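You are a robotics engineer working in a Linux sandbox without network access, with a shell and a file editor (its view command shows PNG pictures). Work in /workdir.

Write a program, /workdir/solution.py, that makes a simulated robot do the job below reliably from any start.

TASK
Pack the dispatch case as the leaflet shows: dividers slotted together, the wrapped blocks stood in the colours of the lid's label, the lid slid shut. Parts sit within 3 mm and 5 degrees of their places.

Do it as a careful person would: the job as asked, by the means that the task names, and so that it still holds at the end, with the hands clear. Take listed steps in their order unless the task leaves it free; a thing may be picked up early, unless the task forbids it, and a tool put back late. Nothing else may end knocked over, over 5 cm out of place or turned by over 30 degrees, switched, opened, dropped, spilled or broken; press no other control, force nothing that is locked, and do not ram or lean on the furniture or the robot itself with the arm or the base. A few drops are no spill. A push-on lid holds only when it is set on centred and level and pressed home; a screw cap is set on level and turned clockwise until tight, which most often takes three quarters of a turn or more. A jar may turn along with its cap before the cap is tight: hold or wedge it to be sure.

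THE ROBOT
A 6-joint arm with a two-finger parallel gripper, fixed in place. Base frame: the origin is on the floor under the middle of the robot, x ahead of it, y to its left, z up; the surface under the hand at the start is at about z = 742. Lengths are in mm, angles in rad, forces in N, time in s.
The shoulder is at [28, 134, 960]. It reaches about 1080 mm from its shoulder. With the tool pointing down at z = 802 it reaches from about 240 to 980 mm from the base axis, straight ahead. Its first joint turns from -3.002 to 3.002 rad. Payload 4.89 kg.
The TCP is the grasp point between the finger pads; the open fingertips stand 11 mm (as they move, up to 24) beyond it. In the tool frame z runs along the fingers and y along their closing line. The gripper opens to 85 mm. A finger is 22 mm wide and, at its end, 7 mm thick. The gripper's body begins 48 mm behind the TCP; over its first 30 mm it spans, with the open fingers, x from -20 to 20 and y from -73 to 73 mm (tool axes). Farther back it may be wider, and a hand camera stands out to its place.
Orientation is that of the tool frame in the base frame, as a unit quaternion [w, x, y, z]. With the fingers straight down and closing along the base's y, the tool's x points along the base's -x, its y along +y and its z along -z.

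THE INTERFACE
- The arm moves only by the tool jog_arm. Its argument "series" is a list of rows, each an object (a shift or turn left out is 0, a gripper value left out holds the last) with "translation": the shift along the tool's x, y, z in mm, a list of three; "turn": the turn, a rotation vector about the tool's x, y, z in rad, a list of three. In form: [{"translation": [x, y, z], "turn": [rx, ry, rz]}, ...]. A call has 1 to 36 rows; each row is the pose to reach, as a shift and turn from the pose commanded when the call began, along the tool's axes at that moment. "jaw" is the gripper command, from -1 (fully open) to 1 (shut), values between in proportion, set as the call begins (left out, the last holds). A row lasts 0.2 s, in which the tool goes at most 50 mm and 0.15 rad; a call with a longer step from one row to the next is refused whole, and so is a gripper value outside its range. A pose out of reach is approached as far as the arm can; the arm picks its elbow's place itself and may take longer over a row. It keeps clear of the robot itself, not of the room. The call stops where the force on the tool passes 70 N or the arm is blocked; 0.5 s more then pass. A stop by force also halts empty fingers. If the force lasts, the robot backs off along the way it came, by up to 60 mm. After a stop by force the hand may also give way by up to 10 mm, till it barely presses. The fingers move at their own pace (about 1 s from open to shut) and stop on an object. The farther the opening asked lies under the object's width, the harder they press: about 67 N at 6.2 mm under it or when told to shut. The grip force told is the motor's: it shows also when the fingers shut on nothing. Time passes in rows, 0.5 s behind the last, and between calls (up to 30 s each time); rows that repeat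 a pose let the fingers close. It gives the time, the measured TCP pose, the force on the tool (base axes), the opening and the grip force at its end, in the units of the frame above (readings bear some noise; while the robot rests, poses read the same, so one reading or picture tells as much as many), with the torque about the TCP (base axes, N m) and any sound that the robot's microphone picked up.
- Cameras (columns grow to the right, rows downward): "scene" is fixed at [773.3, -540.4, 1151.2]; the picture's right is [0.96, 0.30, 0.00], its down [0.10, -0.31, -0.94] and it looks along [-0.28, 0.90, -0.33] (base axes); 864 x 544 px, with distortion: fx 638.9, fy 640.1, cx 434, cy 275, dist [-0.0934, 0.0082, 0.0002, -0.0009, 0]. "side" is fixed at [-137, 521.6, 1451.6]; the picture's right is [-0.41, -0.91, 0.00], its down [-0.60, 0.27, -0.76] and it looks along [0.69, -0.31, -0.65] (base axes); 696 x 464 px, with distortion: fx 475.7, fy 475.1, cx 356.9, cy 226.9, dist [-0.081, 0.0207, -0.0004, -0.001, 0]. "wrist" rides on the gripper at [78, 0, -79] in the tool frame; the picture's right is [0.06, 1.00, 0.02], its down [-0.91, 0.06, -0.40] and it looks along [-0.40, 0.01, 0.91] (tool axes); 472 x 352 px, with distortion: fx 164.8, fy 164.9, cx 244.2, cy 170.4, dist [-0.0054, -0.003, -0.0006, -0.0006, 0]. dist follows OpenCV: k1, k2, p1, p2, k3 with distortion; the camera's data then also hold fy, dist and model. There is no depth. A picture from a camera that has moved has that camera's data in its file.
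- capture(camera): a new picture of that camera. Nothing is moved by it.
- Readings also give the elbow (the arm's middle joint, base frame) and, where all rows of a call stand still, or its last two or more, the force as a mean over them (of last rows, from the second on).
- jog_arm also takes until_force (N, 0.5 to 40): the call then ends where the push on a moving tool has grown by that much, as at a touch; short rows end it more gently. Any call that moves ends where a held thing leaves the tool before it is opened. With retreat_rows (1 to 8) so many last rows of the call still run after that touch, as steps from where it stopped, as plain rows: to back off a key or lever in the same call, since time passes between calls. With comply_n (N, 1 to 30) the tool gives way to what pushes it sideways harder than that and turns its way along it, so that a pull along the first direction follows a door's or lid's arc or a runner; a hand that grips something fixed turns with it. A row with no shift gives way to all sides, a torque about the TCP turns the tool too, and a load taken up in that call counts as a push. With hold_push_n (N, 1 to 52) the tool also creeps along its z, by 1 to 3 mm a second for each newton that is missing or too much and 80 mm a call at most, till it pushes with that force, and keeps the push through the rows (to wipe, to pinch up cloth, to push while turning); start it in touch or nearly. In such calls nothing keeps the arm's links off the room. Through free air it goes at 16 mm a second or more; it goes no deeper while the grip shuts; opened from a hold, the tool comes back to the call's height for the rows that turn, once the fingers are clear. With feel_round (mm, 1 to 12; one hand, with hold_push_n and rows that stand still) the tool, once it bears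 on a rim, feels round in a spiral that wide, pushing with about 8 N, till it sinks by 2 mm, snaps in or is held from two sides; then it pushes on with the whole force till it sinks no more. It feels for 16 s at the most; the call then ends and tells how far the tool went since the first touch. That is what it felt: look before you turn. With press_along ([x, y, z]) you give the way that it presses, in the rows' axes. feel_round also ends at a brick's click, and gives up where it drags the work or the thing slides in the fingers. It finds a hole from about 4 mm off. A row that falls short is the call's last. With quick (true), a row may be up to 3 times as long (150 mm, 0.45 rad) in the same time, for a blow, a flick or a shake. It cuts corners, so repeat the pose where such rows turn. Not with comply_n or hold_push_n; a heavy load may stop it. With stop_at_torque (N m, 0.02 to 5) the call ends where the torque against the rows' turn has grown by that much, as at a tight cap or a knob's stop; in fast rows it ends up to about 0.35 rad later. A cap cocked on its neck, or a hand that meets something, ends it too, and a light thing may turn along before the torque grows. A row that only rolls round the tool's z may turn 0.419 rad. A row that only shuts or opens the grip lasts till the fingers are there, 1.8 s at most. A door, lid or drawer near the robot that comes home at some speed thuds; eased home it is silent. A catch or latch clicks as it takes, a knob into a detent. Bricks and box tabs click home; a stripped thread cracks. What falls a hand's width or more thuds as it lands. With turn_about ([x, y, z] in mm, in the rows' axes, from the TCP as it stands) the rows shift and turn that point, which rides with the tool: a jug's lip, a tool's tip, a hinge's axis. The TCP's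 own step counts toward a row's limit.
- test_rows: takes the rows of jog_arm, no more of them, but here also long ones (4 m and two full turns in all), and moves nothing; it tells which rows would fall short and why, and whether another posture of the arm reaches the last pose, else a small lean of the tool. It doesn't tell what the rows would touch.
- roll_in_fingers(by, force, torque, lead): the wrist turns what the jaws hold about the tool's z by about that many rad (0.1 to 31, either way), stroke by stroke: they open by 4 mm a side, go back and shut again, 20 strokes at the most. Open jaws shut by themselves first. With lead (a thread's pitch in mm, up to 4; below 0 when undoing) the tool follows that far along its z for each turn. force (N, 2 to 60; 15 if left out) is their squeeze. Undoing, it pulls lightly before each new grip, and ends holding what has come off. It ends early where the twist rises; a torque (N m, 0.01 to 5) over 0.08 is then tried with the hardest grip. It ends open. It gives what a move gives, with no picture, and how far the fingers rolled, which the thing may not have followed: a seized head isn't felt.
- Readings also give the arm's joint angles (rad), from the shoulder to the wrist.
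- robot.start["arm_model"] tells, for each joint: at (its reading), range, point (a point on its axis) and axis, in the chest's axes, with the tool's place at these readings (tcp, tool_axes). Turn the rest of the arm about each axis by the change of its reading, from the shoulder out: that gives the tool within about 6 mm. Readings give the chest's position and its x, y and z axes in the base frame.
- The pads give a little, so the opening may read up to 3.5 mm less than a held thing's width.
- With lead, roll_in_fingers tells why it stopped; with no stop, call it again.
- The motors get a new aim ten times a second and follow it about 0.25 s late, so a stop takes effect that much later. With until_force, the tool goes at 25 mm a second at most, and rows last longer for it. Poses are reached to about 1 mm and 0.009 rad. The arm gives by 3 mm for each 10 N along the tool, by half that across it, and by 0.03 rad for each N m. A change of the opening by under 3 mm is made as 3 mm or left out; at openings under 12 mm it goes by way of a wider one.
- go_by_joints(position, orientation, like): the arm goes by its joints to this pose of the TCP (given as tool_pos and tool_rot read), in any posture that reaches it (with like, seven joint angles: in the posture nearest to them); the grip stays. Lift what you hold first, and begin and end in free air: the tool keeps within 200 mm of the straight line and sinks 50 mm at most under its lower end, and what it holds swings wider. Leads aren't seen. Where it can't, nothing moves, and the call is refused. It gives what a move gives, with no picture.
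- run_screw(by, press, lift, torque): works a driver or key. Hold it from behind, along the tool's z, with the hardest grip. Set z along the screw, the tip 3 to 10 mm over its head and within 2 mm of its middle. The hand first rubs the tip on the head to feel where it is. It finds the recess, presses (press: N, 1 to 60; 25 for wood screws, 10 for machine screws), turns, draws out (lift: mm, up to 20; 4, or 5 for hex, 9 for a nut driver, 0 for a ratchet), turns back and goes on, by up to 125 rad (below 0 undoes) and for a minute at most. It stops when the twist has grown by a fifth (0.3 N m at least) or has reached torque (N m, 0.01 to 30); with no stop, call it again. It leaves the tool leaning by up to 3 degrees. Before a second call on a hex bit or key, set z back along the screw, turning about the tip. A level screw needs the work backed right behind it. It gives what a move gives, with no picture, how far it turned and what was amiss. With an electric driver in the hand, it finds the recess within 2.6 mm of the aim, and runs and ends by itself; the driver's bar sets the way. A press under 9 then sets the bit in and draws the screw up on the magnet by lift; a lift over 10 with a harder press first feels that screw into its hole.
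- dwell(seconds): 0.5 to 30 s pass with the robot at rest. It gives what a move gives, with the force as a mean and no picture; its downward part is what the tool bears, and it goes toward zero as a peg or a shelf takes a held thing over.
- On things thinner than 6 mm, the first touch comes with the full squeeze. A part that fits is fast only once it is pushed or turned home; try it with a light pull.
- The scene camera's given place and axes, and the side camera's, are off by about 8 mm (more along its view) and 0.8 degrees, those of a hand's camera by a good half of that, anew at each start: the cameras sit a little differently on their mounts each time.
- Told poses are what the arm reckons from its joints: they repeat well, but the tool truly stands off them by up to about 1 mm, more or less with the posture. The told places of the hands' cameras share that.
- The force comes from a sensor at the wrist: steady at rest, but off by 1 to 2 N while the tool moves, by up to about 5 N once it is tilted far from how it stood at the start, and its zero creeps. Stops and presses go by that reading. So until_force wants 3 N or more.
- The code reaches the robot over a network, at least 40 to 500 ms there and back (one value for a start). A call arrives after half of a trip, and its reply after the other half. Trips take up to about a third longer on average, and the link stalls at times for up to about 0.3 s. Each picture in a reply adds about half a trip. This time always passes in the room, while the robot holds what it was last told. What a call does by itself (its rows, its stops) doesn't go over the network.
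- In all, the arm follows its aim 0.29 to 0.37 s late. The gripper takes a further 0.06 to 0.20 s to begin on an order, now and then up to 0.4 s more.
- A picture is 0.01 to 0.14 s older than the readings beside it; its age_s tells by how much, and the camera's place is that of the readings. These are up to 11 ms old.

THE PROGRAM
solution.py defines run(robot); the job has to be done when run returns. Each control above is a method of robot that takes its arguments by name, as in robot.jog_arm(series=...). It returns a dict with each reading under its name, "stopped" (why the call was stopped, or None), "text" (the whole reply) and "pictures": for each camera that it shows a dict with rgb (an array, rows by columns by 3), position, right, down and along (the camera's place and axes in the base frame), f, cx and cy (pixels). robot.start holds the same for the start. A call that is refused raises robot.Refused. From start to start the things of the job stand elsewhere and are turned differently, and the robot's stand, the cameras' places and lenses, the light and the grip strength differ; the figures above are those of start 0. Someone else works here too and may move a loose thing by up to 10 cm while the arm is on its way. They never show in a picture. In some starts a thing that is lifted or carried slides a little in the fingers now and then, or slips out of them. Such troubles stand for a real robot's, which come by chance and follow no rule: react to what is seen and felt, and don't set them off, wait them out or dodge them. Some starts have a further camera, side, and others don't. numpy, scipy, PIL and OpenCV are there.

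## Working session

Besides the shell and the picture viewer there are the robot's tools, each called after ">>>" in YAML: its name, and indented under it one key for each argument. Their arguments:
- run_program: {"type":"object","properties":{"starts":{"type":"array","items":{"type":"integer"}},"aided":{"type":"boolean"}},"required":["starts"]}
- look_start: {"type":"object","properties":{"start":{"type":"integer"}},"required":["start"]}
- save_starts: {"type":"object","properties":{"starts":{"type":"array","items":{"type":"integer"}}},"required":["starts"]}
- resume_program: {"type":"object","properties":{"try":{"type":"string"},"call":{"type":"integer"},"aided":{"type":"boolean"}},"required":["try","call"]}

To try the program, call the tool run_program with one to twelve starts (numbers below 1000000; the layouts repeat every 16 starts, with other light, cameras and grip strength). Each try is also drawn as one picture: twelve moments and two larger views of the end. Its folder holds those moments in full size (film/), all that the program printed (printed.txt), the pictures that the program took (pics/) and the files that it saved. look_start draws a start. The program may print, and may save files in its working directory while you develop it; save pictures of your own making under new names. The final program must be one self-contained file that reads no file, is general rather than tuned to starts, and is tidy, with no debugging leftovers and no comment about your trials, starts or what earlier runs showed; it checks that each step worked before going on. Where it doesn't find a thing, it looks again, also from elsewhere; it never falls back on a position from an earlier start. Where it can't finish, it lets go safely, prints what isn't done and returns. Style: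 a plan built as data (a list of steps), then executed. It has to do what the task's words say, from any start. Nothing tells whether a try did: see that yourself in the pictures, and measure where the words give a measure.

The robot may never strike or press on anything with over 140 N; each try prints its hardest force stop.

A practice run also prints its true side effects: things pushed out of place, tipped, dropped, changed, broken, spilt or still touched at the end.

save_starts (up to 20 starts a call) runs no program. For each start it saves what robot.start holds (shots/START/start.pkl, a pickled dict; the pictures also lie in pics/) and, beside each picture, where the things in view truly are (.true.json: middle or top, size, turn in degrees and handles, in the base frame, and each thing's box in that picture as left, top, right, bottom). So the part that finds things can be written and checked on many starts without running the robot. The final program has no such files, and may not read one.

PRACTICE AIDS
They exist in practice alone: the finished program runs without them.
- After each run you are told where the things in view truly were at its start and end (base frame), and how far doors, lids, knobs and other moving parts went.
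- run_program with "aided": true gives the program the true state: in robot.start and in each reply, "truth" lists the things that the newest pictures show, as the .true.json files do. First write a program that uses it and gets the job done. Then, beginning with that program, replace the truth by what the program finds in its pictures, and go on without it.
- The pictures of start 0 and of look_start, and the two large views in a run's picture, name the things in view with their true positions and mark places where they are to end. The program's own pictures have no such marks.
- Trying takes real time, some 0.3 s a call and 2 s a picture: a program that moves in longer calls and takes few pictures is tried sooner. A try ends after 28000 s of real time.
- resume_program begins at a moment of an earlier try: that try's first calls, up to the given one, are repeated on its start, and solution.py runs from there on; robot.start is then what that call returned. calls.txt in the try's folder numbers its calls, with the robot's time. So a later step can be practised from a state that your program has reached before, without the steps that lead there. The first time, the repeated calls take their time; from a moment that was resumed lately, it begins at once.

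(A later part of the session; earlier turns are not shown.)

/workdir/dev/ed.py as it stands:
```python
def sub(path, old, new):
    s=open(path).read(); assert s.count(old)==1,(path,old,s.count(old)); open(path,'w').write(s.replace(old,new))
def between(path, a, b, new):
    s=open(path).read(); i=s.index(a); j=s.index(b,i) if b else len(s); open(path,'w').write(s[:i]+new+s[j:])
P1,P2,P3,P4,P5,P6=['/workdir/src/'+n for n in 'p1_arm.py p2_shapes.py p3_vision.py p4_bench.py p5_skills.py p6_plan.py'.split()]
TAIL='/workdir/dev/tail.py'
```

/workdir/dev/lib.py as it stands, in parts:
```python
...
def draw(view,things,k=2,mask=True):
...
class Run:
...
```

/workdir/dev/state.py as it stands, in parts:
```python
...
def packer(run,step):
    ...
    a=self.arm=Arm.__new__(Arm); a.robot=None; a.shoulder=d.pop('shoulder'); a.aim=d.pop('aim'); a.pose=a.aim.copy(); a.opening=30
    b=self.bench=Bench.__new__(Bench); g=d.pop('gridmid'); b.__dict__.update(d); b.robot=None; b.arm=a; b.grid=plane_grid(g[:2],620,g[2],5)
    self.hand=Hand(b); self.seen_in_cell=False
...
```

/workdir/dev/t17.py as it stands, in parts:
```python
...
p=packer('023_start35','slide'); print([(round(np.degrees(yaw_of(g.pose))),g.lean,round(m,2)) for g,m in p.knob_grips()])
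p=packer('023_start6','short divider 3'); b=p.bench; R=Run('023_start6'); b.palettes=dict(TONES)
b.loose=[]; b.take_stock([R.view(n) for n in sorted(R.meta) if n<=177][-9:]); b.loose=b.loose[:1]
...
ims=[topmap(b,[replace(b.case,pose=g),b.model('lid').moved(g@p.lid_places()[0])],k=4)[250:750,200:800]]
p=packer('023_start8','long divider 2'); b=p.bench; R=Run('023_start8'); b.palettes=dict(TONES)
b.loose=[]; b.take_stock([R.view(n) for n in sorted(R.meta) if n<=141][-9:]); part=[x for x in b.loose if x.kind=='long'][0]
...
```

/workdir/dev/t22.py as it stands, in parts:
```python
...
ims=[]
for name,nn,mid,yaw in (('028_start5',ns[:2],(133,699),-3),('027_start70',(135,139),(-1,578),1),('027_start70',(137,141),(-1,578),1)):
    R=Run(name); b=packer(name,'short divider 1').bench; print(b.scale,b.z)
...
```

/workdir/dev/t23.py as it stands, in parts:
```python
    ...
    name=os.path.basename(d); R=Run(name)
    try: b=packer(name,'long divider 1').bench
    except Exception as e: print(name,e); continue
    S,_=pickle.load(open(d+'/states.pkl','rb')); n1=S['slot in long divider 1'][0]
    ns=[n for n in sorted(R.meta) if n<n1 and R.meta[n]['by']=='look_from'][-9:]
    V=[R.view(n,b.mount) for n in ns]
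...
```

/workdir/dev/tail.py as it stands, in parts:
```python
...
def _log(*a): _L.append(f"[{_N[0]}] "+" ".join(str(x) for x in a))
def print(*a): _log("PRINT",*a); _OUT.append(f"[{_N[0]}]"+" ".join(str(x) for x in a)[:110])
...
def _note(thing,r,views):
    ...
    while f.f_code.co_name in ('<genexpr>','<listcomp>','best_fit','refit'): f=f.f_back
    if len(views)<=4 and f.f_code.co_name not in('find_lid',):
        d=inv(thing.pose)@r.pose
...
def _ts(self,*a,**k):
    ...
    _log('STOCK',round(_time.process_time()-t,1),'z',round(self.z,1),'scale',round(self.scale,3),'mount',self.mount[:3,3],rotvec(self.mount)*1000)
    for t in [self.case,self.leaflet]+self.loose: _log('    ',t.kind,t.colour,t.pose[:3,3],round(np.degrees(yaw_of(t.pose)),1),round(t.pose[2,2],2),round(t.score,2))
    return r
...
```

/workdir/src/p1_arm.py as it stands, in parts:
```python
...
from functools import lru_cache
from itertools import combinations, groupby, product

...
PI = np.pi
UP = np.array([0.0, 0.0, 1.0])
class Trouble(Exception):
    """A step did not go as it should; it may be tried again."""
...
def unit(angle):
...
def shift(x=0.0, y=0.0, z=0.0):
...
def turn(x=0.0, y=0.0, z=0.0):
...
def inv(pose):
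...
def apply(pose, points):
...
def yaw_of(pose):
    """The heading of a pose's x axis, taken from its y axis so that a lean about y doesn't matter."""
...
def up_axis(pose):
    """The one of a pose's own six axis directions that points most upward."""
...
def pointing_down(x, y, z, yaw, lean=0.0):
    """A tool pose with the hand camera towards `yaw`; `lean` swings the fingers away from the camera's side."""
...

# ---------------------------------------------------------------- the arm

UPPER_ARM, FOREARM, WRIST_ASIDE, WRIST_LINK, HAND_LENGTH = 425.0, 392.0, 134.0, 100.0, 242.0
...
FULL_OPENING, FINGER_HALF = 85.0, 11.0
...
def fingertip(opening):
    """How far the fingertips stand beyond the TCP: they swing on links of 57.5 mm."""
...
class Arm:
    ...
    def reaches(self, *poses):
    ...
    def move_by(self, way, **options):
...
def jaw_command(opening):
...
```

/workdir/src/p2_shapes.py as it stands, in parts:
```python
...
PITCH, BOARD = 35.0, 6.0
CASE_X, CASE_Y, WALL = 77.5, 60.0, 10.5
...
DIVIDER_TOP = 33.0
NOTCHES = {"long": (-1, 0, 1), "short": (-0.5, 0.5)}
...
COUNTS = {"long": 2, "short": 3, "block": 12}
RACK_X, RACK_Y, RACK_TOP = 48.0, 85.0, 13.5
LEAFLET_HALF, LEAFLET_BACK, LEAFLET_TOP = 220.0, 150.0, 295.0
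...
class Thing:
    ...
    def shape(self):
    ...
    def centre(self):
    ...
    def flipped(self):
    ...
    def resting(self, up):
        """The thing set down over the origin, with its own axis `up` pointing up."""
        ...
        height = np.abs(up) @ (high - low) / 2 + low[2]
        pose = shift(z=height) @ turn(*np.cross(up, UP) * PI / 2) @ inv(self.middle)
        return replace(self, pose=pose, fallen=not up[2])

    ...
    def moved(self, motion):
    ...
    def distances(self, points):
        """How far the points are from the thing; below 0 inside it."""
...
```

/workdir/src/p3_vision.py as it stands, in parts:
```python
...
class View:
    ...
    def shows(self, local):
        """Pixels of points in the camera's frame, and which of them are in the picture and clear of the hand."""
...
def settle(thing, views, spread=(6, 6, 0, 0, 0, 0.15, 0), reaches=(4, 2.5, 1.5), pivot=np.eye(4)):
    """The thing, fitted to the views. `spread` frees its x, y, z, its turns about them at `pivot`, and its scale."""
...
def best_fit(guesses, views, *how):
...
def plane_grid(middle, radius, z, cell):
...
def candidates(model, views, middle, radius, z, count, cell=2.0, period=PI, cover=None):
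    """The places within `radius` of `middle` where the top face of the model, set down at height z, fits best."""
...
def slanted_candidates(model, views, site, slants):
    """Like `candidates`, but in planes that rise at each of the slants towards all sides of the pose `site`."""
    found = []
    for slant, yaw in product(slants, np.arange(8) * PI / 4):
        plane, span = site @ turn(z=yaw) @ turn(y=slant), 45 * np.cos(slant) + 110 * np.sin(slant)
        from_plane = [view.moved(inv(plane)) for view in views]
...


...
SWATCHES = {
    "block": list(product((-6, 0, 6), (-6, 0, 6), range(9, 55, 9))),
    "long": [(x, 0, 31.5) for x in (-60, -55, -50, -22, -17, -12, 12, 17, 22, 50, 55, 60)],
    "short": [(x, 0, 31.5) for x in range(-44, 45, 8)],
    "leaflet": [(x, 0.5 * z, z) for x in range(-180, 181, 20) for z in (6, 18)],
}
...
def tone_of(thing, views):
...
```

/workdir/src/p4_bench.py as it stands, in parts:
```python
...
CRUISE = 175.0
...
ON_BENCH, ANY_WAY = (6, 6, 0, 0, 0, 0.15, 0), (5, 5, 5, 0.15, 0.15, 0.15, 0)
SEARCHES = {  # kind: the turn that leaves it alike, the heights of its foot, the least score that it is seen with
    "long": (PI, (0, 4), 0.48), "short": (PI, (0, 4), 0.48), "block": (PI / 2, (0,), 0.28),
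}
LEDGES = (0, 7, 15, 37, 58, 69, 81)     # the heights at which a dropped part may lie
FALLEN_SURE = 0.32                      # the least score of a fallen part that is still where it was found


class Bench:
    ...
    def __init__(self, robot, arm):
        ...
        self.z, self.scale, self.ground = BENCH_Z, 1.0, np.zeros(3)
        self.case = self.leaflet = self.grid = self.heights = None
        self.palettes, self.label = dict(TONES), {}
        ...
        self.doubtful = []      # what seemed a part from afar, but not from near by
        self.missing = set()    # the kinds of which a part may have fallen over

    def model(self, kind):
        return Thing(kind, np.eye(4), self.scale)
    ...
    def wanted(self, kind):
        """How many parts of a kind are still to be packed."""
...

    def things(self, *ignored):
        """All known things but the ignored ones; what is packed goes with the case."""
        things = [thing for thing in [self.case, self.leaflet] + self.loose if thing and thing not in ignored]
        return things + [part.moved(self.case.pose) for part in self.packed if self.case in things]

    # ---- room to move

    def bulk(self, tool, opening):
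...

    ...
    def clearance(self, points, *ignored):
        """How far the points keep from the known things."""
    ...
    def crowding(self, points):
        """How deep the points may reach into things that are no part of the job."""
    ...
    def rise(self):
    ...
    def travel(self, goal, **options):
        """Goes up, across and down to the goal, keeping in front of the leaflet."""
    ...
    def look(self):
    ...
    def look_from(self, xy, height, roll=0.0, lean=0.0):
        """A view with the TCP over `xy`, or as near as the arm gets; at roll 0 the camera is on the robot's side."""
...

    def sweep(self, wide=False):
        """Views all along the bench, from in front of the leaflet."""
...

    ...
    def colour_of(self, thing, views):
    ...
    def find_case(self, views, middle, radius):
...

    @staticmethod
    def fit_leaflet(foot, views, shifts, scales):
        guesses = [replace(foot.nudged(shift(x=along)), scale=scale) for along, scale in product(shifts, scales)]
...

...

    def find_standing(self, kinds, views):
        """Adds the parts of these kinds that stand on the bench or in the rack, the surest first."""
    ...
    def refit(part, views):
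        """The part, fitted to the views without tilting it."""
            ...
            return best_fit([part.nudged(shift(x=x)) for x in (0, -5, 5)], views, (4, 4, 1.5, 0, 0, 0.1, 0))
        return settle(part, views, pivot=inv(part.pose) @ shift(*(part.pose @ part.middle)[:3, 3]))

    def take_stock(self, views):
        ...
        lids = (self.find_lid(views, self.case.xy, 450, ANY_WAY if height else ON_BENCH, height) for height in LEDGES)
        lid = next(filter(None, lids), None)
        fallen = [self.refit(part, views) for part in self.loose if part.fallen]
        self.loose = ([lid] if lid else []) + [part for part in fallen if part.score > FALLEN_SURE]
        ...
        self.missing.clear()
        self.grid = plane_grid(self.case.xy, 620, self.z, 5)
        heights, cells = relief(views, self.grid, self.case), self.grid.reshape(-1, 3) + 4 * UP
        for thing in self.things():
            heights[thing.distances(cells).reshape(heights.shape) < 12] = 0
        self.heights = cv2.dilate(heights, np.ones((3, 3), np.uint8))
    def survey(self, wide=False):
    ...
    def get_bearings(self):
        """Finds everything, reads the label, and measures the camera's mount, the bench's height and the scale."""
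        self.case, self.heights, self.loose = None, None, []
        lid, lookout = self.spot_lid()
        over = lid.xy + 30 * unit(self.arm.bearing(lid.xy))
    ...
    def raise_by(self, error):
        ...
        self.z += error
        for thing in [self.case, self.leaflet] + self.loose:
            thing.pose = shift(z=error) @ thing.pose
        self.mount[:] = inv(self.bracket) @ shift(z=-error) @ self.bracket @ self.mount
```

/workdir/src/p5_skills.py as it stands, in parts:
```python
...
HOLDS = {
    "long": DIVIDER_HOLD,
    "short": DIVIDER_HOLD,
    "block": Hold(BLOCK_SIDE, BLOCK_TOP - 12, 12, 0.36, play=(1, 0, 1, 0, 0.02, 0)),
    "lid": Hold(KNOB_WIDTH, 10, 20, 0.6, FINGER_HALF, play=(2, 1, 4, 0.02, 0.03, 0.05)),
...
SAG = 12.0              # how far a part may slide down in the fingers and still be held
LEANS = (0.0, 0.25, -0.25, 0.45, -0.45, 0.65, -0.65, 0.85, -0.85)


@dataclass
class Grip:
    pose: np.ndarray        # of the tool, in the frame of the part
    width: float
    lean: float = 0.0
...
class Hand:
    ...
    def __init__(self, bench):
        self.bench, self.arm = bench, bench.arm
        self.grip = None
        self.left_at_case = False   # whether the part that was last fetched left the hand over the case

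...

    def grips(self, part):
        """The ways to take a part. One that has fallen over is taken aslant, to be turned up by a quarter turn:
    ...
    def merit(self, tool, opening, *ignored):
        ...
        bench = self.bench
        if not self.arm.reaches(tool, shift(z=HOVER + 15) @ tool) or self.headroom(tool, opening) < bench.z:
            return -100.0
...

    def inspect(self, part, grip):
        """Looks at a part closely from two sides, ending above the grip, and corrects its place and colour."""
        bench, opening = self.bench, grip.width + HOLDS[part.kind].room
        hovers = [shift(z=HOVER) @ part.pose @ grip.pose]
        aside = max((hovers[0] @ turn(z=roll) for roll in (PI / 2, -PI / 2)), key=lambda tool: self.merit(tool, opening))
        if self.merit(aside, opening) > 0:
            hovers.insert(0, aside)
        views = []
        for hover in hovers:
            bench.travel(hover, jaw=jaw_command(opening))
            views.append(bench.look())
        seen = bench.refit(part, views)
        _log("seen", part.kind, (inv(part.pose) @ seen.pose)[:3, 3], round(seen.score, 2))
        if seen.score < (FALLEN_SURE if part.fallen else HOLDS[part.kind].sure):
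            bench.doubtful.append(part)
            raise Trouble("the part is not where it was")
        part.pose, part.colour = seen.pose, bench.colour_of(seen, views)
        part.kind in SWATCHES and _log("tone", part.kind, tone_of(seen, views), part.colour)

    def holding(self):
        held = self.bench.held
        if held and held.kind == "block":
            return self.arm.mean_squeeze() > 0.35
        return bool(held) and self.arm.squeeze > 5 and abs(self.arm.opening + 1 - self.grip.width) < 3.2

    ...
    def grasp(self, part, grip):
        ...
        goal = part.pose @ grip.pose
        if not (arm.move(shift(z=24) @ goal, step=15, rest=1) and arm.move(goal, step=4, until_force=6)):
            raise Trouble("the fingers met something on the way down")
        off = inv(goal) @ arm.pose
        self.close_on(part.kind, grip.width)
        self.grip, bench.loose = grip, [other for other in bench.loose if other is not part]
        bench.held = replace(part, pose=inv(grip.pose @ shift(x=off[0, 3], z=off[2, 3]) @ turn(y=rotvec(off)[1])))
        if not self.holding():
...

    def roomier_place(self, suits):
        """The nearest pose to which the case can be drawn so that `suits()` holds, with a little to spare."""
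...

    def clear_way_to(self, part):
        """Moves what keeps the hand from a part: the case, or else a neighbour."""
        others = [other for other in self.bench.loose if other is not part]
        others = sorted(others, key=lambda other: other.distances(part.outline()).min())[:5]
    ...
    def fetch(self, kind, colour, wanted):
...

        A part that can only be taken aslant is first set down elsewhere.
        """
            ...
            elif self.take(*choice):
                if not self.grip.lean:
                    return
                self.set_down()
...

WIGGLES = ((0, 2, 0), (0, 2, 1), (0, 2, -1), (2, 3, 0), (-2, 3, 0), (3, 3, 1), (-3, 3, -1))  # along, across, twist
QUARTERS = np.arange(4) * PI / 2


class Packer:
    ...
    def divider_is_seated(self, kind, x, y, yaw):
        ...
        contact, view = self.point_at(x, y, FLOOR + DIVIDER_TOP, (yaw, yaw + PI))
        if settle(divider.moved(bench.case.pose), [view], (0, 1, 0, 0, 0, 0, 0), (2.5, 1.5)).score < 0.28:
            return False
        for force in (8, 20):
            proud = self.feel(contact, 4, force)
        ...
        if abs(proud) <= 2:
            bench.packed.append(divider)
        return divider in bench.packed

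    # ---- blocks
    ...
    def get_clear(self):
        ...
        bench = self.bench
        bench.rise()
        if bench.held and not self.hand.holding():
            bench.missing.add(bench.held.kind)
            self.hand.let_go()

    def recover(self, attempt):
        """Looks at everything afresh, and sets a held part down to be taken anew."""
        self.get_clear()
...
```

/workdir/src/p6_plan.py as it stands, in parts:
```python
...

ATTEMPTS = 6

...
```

```bash
cd /workdir/dev && python3 - <<'E'
from ed import *
sub(P2,"48.0, 85.0, 13.5","48.0, 85.0, 13.0")
sub(P2,'''        pose = shift(z=height) @ turn(*np.cross(up, UP) * PI / 2) @ inv(self.middle)
        return replace(self, pose=pose, fallen=not up[2])''','''        righting = turn(x=PI) if up[2] < 0 else turn(*np.cross(up, UP) * PI / 2)
        return replace(self, pose=shift(z=height) @ righting @ inv(self.middle), fallen=up[2] < 1)''')
sub(P3,"    for slant, yaw in product(slants, np.arange(8) * PI / 4):\n","    for slant, yaw in [(0, 0), *product(slants, np.arange(8) * PI / 4)]:\n")
sub(P3,"but in planes that rise at each of the slants towards all sides of the pose `site`","but round the pose `site`, in level planes and in those that rise any way at the slants")
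sub(P1,'''# ---------------------------------------------------------------- the arm
''','''def backed_off(tool, by):
    """A tool pose drawn back as steeply as is possible without moving the pads sideways."""
    way = UP - tool[:3, 1] * tool[2, 1]
    return shift(*by * way / np.linalg.norm(way)) @ tool


# ---------------------------------------------------------------- the arm
''')
# ---- bench
sub(P4,"FALLEN_SURE = 0.32                      # the least score of a fallen part that is still where it was found\n","FALLEN_SURE = 0.55                      # the least score of a fallen part in a close look\n")
sub(P4,"self.case = self.leaflet = self.grid = self.heights = None","self.case = self.leaflet = self.rack = self.grid = self.heights = None")
sub(P4,"may have fallen over\n","may have fallen over\n        self.mishaps = []       # the places where something went wrong, the latest first\n")
sub(P4,"[self.case, self.leaflet] + self.loose if thing and thing not in ignored]","[self.case, self.leaflet, self.rack] + self.loose if thing and thing not in ignored]")
sub(P4,'''    def sweep(self, wide=False):''','''    def circle(self, xy):
        return [self.look_from(xy, CRUISE, roll) for roll in (-2.3, -0.8, 0.8, 2.3)]

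    def sweep(self, wide=False):''')
between(P4,"    def find_standing(self","    @staticmethod\n    def refit",'''    def find_rack(self, views):
        places = [part.xy for part in self.loose if part.kind in NOTCHES][:5] or [self.case.xy]
        rack = best_fit(candidates(self.model("rack"), views, np.median(places, axis=0), 110, self.z, 3), views)
        return rack if rack and rack.score > 0.4 else None

    def find_standing(self, kind, views):
        """What seem to be parts of a kind, standing on the bench or in the rack."""
        period, feet, least = SEARCHES[kind]
        for foot in feet:
            for guess in candidates(self.model(kind), views, self.case.xy, 560, self.z + foot, 150, period=period):
                if guess.score > 0.8 * least and self.colour_of(guess, views):
                    part = self.refit(guess, views)
                    score, colour = part.score * np.sqrt(guess.score), self.colour_of(part, views)
                    if score > least and colour and abs(part.pose[2, 3] - guess.pose[2, 3]) < 3:
                        yield replace(part, score=score / (1 + sum(map(part.may_be, self.doubtful))), colour=colour)

    def admit(self, parts):
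        """Adds those of the standing parts that are clear of all known things, the surest first."""
        for part in sorted(parts, key=lambda part: -part.score):
            if self.clearance(part.points(SWATCHES[part.kind])) > 8:
                self.loose.append(part)

    def locate(self, *guesses):
        """A fallen part as close views from all sides show it; level, if it may lie flat on the bench."""
        views = self.circle(guesses[0].centre[:2])
        part = best_fit(guesses, views, ANY_WAY, (7, 5, 3, 2, 1.5), guesses[0].middle)
        flat = part.resting(up_axis(part.pose))
        level = self.refit(flat.moved(shift(*part.centre[:2], self.z) @ turn(z=yaw_of(part.pose @ inv(flat.pose)))), views)
        part = level if level.score > part.score - 0.05 else part
        _log("tone", tone_of(part, views))
        return replace(part, colour=self.colour_of(part, views) or part.colour)

    def bear_out(self, guesses, views):
        """The first of the likeliest guesses at a fallen part that a close look bears out, or None."""
        def likeliest(parts, room):
            parts = (replace(part, colour=self.colour_of(part, views)) for part in sorted(parts, key=lambda p: -p.score))
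            return (part for part in parts if part.colour and self.clearance(part.outline()) > room)

        fits = [best_fit([guess, guess.flipped()], views, ANY_WAY, (6, 4, 2.5, 1.5), guess.middle)
                for guess in islice(likeliest(guesses, -15), 40)]
        tried = []
        for guess in likeliest(fits, -4):
            if guess.score > 0.35 and len(tried) < 3 and not any(map(guess.may_be, tried + self.loose)):
                tried.append(guess)
                part = self.locate(guess, guess.flipped())
                if part.score > FALLEN_SURE:
                    return part
        return None

    def find_fallen(self, kind, views):
        """A fallen part of the kind, or None. It may lie any way round near a mishap, or flat anywhere."""
        flat, erect = self.model(kind).resting((0, 1, 0)), replace(self.model(kind), fallen=True)
        for place in self.mishaps:
            near, site = self.circle(place), shift(*place, self.z + 40) @ turn(z=yaw_of(self.case.pose))
            guesses = slanted_candidates(flat, near, site, (0.35, 0.7, 1.05, 1.4))
            part = self.bear_out(guesses, near) or self.bear_out(slanted_candidates(erect, near, site, (0.4,)), near)
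            if part:
                return part
        for view in views:
            view.covers = self.things(self.leaflet)
        guesses = [candidates(flat, views, self.case.xy, 480, self.z + height, 16, 2.5) for height in LEDGES]
        return self.bear_out(sum(guesses, []), views)

    def note_mishap(self, place):
        self.mishaps = [place] + [other for other in self.mishaps if np.linalg.norm(other - place) > 60][:3]

''')
sub(P4,"shift(*(part.pose @ part.middle)[:3, 3]))","shift(*part.centre))")
between(P4,"        lid = next(filter(None, lids), None)\n","        self.grid = plane_grid(",'''        self.loose += islice(filter(None, lids), 1)
        standing = [part for kind in filter(self.wanted, COUNTS) for part in self.find_standing(kind, views)]
        self.admit(part for part in standing if part.score > SEARCHES[part.kind][2] + 0.07)
        self.rack = self.rack or self.find_rack(views)
        for kind in self.missing.intersection(COUNTS):
            if sum(part.kind == kind for part in self.loose) < self.wanted(kind):
                self.loose += filter(None, [self.find_fallen(kind, views)])
        self.missing.clear()
        self.admit(standing)
''')
sub(P4,"        self.case, self.heights, self.loose = None, None, []\n","        self.case, self.rack, self.heights, self.loose = None, None, None, []\n")
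sub(P4,"        for thing in [self.case, self.leaflet] + self.loose:\n","        for thing in self.things():\n")
sub(P1,"combinations, groupby, product","combinations, groupby, islice, product")
# ---- hand
sub(P5,"LEANS = (0.0, 0.25, -0.25, 0.45, -0.45, 0.65, -0.65, 0.85, -0.85)\n",'''LEANS = (0.0, 0.25, -0.25, 0.45, -0.45, 0.65, -0.65, 0.85, -0.85)
QUARTERS = np.arange(4) * PI / 2
TURNINGS = (  # a divider's axis that is up before and after, its width in the jaws, the tips' depth along both axes
    ((0, 1, 0), (1, 0, 0), DIVIDER_TOP, (5.2, 30)), ((0, -1, 0), (1, 0, 0), DIVIDER_TOP, (5.2, 30)),
    ((0, 0, -1), (1, 0, 0), BOARD, (24, 18)), ((1, 0, 0), (0, 0, 1), BOARD, (18, 24)),
)
''')
sub(P5,"along, across, twist\nQUARTERS = np.arange(4) * PI / 2\n","along, across, twist\n")
sub(P5,'''        self.grip = None
        self.left_at_case''','''        self.grip = self.taken_at = None
        self.thwarted = []          # where the TCP was bound when the fingers failed to get round a fallen part
        self.left_at_case''')
between(P5,"    def grips(self, part):","    @staticmethod\n    def headroom",'''    def turning_grips(self, part):
        """Slanted grips that turn a divider up by a quarter turn: first onto its end, and from there onto its foot."""
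        for (*axes, width, depths), lean, side in product(TURNINGS, (0.45, 0.62, 0.79, 0.95), (1, -1)):
            axes, width = np.array(axes, float), width * part.scale
            corner = axes.sum(0) * np.ptp(part.shape.boxes[0], axis=0) / 2 * part.scale - depths @ axes
            y, z = side * np.cross(*axes), -unit(lean) @ axes
            tips = part.middle @ shift(*corner + FINGER_HALF * unit(PI / 2 - lean) @ axes)
            tips[:3, :3] = np.column_stack([np.cross(y, z), y, z])
            pose = tips @ shift(z=-fingertip(width))
            if self.headroom(part.resting(axes[1]).pose @ pose, width) > 0:
                yield Grip(pose, width, 1 + abs(lean - 0.79), tuple(axes[1]))

    def grips(self, part):
        """The ways to take a part from above."""
        grips = [self.upright_grip(part.kind, lean=lean) for lean in LEANS]
        if part.fallen and part.kind in NOTCHES:
            grips += self.turning_grips(part)
        for grip in grips:
            tool = part.pose @ grip.pose
            tried = part.fallen and any(np.linalg.norm(tool[:3, 3] - place) < 20 for place in self.thwarted)
            if tool[2, 2] < -0.55 and not tried:
                yield grip

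''')
sub(P5,"self.arm.reaches(tool, shift(z=HOVER + 15) @ tool)","self.arm.reaches(tool, backed_off(tool, HOVER + 15))")
between(P5,"    def inspect(self, part, grip):","    def holding(self):",'''    def inspect(self, part, grip):
        """Looks at a part closely from several sides, ending above the grip, and corrects its place and colour."""
        bench, opening = self.bench, grip.width + HOLDS[part.kind].room
        if part.fallen:
            seen, sure = bench.locate(part), FALLEN_SURE - 0.05
        else:
            hover = shift(z=HOVER) @ part.pose @ grip.pose
            aside = max((hover @ turn(z=roll) for roll in (PI / 2, -PI / 2)), key=lambda tool: self.merit(tool, opening))
            views = []
            for tool in [aside, hover] if self.merit(aside, opening) > 0 else [hover]:
                bench.travel(tool, jaw=jaw_command(opening))
                views.append(bench.look())
            seen, sure = bench.refit(part, views), HOLDS[part.kind].sure
            seen.colour = bench.colour_of(seen, views)
        _log("seen", part.kind, (inv(part.pose) @ seen.pose)[:3, 3], round(seen.score, 2))
        if seen.score < sure:
            bench.doubtful.append(part)
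            bench.forget(part)
            raise Trouble("the part is not where it was")
        part.pose, part.colour = seen.pose, seen.colour
        if part.fallen:
            bench.travel(backed_off(part.pose @ grip.pose, HOVER), jaw=jaw_command(opening))

''')
sub(P4,"    # ---- room to move\n",'''    def forget(self, *parts):
        self.loose = [part for part in self.loose if part not in parts]

    # ---- room to move
''')
sub(P5,'''        if not (arm.move(shift(z=24) @ goal, step=15, rest=1) and arm.move(goal, step=4, until_force=6)):
''','''        if not (arm.move(backed_off(goal, 24), step=15, rest=1) and arm.move(goal, step=4, until_force=6)):
            self.thwarted += [goal[:3, 3]] if part.fallen else []
            arm.move(backed_off(goal, 40), step=10)
''')
sub(P5,'''        self.grip, bench.loose = grip, [other for other in bench.loose if other is not part]
''','''        self.grip, self.taken_at = grip, part.centre[:2]
        bench.forget(part)
''')
between(P5,"    def roomier_place(self","    def clear_way_to",'''    def roomier_place(self, thing, grips, yaws, suits):
        """The nearest pose to which a thing can be drawn so that `suits()` holds with a little to spare, and the best
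        of the grips for that."""
        bench, start, pivot, outline = self.bench, thing.pose, shift(*thing.centre), thing.outline()
        body = np.vstack([outline + np.outer(bench.z + 2 - outline[:, 2], down * UP) for down in (0.25, 0.6, 1)])

        def motion(x, y, yaw):
            return pivot @ shift(x, y) @ turn(z=yaw) @ inv(pivot)

        def gaps(points):
            return np.array([other.distances(points).min() for other in bench.things(thing)])

        def passes(move):
            points = apply(motion(*move), body)
            return all(gaps(points) > least) and not bench.crowding(points[thing.distances(points) > 35])

        def merit(grip, pose):
            return self.merit(pose @ grip.pose, 2 * grip.width, thing)

        least = np.minimum(3, gaps(body) - 1)
        grips = sorted((grip for grip in grips if merit(grip, start) > 0), key=lambda grip: (grip.lean, -merit(grip, start)))
        moves = np.array(list(product(range(-140, 141, 20), range(-140, 141, 20), yaws)))
        for move in sorted(moves, key=lambda move: np.linalg.norm(move * (1, 1, 100))):
            if grips and all(passes(move * part) for part in (1, 0.75, 0.5, 0.25)):
                thing.pose, goal = motion(*0.85 * move) @ start, motion(*move) @ start
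                grip = suits() and next((grip for grip in grips if merit(grip, goal) > 0), None)
                thing.pose = start
                if grip:
                    return goal, grip
        raise Trouble("there is no room to move things aside")

    def draw_case(self, suits):
        """Draws the case a little way over the bench by its end wall."""
        bench = self.bench
        grips = [self.upright_grip("case", yaw, x=WALL / 2 - CASE_X) for yaw in QUARTERS[1::2]]
        goal, grip = self.roomier_place(bench.case, grips, (0, -0.2, 0.2, -0.4, 0.4), suits)
        self.inspect(bench.case, grip)
        self.grasp(bench.case, grip)
        self.arm.move(goal @ grip.pose, step=3, rest=1, until_force=20)
        self.let_go(wider=6)
        self.arm.move_by(30 * UP, step=10)
        bench.case.pose = goal
        bench.find_case([bench.look_from(bench.case.xy, CRUISE, roll) for roll in (-1, 1)], bench.case.xy, 150)

    def draw_out(self, part):
        """Sets the shut fingers on a flat divider and draws it to where it can be taken."""
        bench, arm = self.bench, self.arm
        top, along = part.centre + BOARD / 2 * UP, np.arctan2(part.pose[1, 0], part.pose[0, 0])
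        grips = [Grip(inv(part.pose) @ pointing_down(*top + FINGER_HALF * abs(lean) * UP, along + yaw, lean)
                      @ shift(z=-fingertip(0)), 0, abs(lean)) for lean, yaw in product(LEANS[:5], QUARTERS)]
        goal, grip = self.roomier_place(part, grips, (0,), lambda: self.best_grip([part]))
        contact = part.pose @ grip.pose
        bench.travel(shift(z=HOVER) @ contact, jaw=1.0)
        if not arm.move(shift(z=-5) @ contact, step=3, until_force=4):
            arm.move_by((goal - part.pose)[:3, 3], step=2, rest=1, hold_push_n=6, press_along=(-contact[2, :3]).tolist())
        arm.move_by(30 * UP, step=10, rest=2)
        arm.aim = arm.pose.copy()
        bench.forget(part)
        bench.note_mishap(arm.pose[:2, 3])
        bench.missing.add(part.kind)
        bench.survey()

''')
sub(P5,'''        """Moves what keeps the hand from a part: the case, or else a neighbour."""
''','''        """Draws a flat divider into the open; else moves what keeps the hand from a part: a neighbour or the case."""
        if part.kind in NOTCHES and abs(part.pose[2, 1]) > 0.95:
            return self.draw_out(part)
''')
sub(P5,'''                if not self.grip.lean:
''','''                if not (self.grip.lean or bench.held.fallen):
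''')
sub(P5,"        A part that can only be taken aslant is first set down elsewhere.","        A part that has fallen, or can only be taken aslant, is first set down elsewhere.")
sub(P5,'''        if settle(divider.moved(bench.case.pose), [view], (0, 1, 0, 0, 0, 0, 0), (2.5, 1.5)).score < 0.28:
            return False
''','''        seated = divider.moved(bench.case.pose)
        dropped_in = [part for part in bench.loose if seated.distances(part.outline()).min() < 3]
        if any(seated.distances(part.outline()).max() > 5 for part in dropped_in):
            return False
        if settle(replace(seated, fallen=bool(dropped_in)), [view], (0, 1, 0, 0, 0, 0, 0), (2.5, 1.5)).score < 0.28:
            return False
''')
sub(P5,'''            bench.packed.append(divider)
''','''            bench.packed.append(divider)
            bench.forget(*dropped_in)
''')
sub(P5,'''        bench.rise()
        if bench.held and not self.hand.holding():
            bench.missing.add(bench.held.kind)
            self.hand.let_go()
''','''        bench.rise()
        if bench.held and not self.hand.holding():
            bench.missing.add(bench.held.kind)
            bench.note_mishap(self.hand.taken_at)
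            self.hand.let_go()
        bench.note_mishap(self.arm.pose[:2, 3])
''')
sub(P6,"ATTEMPTS = 6","ATTEMPTS = 8")
sub(TAIL,"not in('find_lid',)","not in('find_lid','bear_out')")
sub(TAIL,"for t in [self.case,self.leaflet]+self.loose:","for t in filter(None,[self.case,self.leaflet,self.rack]+self.loose):")
sub('state.py',"b.__dict__.update(d);","b.rack=None; b.mishaps=[]; b.__dict__.update(d);")
E
cat > t24.py <<'E'
from state import *
def run(name,step,kind,lo,hi,true):
    R=Run(name); P=packer(name,step); b=P.bench; true=np.array(true,float)
    V=[R.view(n) for n in sorted(R.meta) if lo<=n<=hi and R.meta[n]['by']=='look_from']
    b.case=[c for c in V[-1].covers if c.kind=='case'][0]; b.loose=[p for p in b.loose if p.kind in('lid','block')]
    V=[v for v in V if v.shows(apply(inv(v.pose),true))[1]]
    V=sorted(V,key=lambda v:np.linalg.norm(v.pose[:3,3]-true))[:4]
    for v in V: v.covers=b.things(b.leaflet)
    print(name,[(v.n,(v.pose[:3,3]-true).round(0).tolist()) for v in V])
    site=shift(*true[:2]+(30,-40),b.z+40)@turn(z=yaw_of(b.case.pose))
    def loc(g,*a): print('   try',(g.centre-true).round(0),g.pose[2,:3],round(g.score,2),tone_of(g,V)); ims.append(draw(V[0],[g],2,False)); return replace(g,score=0)
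    b.locate=loc
    for m,sl in ((b.model(kind).resting((0,1,0)),(0.35,0.7,1.05,1.4)),(replace(b.model(kind),fallen=True),(0.4,))):
        t=time.process_time(); G=sorted(slanted_candidates(m,V,site,sl),key=lambda g:-g.score); t1=time.process_time()
        C=[g for g in G if b.colour_of(g,V)]
        print(' n',len(G),len(C),'ranks',[(k,round(g.score,2)) for k,g in enumerate(C) if np.linalg.norm(g.centre-true)<15][:5],'best',round(G[0].score,2))
        b.bear_out(G,V); print(' cpu',round(t1-t),round(time.process_time()-t1))
ims=[]
run('028_start3','long divider 2','long',117,163,(237,686,798))
run('028_start2','short divider 2','short',325,395,(278,763,801))
run('028_start9','long divider 1','long',48,94,(234,768,789))
run('027_start70','short divider 3','short',231,275,(341,654,799))
pickle.dump(ims,open('ims.pkl','wb'))
E
python3 t24.py
```

```text
028_start3 [(155, [-13.0, -44.0, 172.0]), (146, [17.0, -56.0, 172.0]), (121, [19.0, 49.0, 213.0]), (161, [100.0, -94.0, 172.0])]
 n 1540 719 ranks [(10, 0.42), (63, 0.33), (125, 0.29), (148, 0.28), (154, 0.28)] best 0.53
   try [-1. -1. -0.] [-0.66 -0.75  0.04] 0.85 [0.51 0.37]
   try [  84. -111.  -49.] [ 0.    1.   -0.08] 0.79 [0.31 0.12]
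   try [ 64. -50. -49.] [-0.01  1.   -0.05] 0.73 [0.29 0.19]
 cpu 99 4
 n 324 71 ranks [] best 0.59
   try [ 56. -42. -82.] [-0.05 -0.34 -0.94] 0.58 [0.1 0.5]
   try [  78. -121.  -64.] [0.05 0.47 0.88] 0.53 [0.21 0.13]
   try [90. 83. 28.] [-0.38  0.04  0.93] 0.5 [0.19 0.48]
 cpu 18 4
028_start2 [(354, [-61.0, -65.0, 171.0]), (360, [45.0, -93.0, 172.0]), (369, [-3.0, -114.0, 172.0]), (329, [-44.0, -33.0, 212.0])]
 n 1540 688 ranks [(63, 0.3), (219, 0.25), (305, 0.24), (628, 0.19)] best 0.53
   try [ -21. -131.  -68.] [ 0.01  0.8  -0.6 ] 0.69 [0.23 0.3 ]
   try [  11. -132.  -58.] [-0.04  0.99 -0.11] 0.59 [0.24 0.25]
 cpu 63 4
 n 324 166 ranks [] best 0.74
   try [   8. -118.  -67.] [ 0.06 -0.05 -1.  ] 0.67 [0.14 0.46]
   try [ -17. -111.  -67.] [-0.02  0.02  1.  ] 0.64 [0.11 0.45]
 cpu 12 3
028_start9 [(87, [-56.0, -130.0, 184.0]), (56, [71.0, -56.0, 224.0]), (54, [-93.0, -59.0, 224.0]), (93, [63.0, -162.0, 184.0])]
 n 1540 224 ranks [] best 0.36
   try [ 2.  3. 27.] [ 0.15 -0.2   0.97] 0.65 [0.24 0.41]
   try [ 0. 48. 84.] [ 0.85 -0.48  0.21] 0.55 [0.04 0.4 ]
   try [-23.  72.  58.] [0.35 0.75 0.55] 0.51 [0.39 0.11]
 cpu 95 4
 n 324 13 ranks [] best 0.67
   try [ -3.  88. -26.] [-0.26 -0.8  -0.54] 0.45 [-0.04  0.3 ]
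   try [-50.  28.  84.] [ 0.11 -0.57 -0.82] 0.38 [0.23 0.59]
 cpu 19 1
027_start70 [(258, [-20.0, 27.0, 180.0]), (256, [-56.0, -83.0, 180.0]), (252, [-140.0, 63.0, 180.0]), (238, [12.0, -108.0, 220.0])]
 n 1540 1050 ranks [] best 0.4
   try [-59. -32. -16.] [ 0.01  1.   -0.09] 0.48 [-0.57  0.61]
   try [-64.  -1. -11.] [0.07 0.99 0.14] 0.47 [-0.47  0.63]
   try [-57. -57. -23.] [ 0.87  0.48 -0.13] 0.46 [-0.6   0.53]
 cpu 57 4
 n 324 241 ranks [(27, 0.39), (30, 0.38), (60, 0.37), (77, 0.36), (122, 0.33)] best 0.57
   try [-84. -24. -29.] [ 0.04 -0.22 -0.97] 0.44 [-0.07  0.5 ]
   try [-38. -90.  -3.] [-0.14 -0.11  0.98] 0.43 [-0.14  0.49]
 cpu 10 3
```

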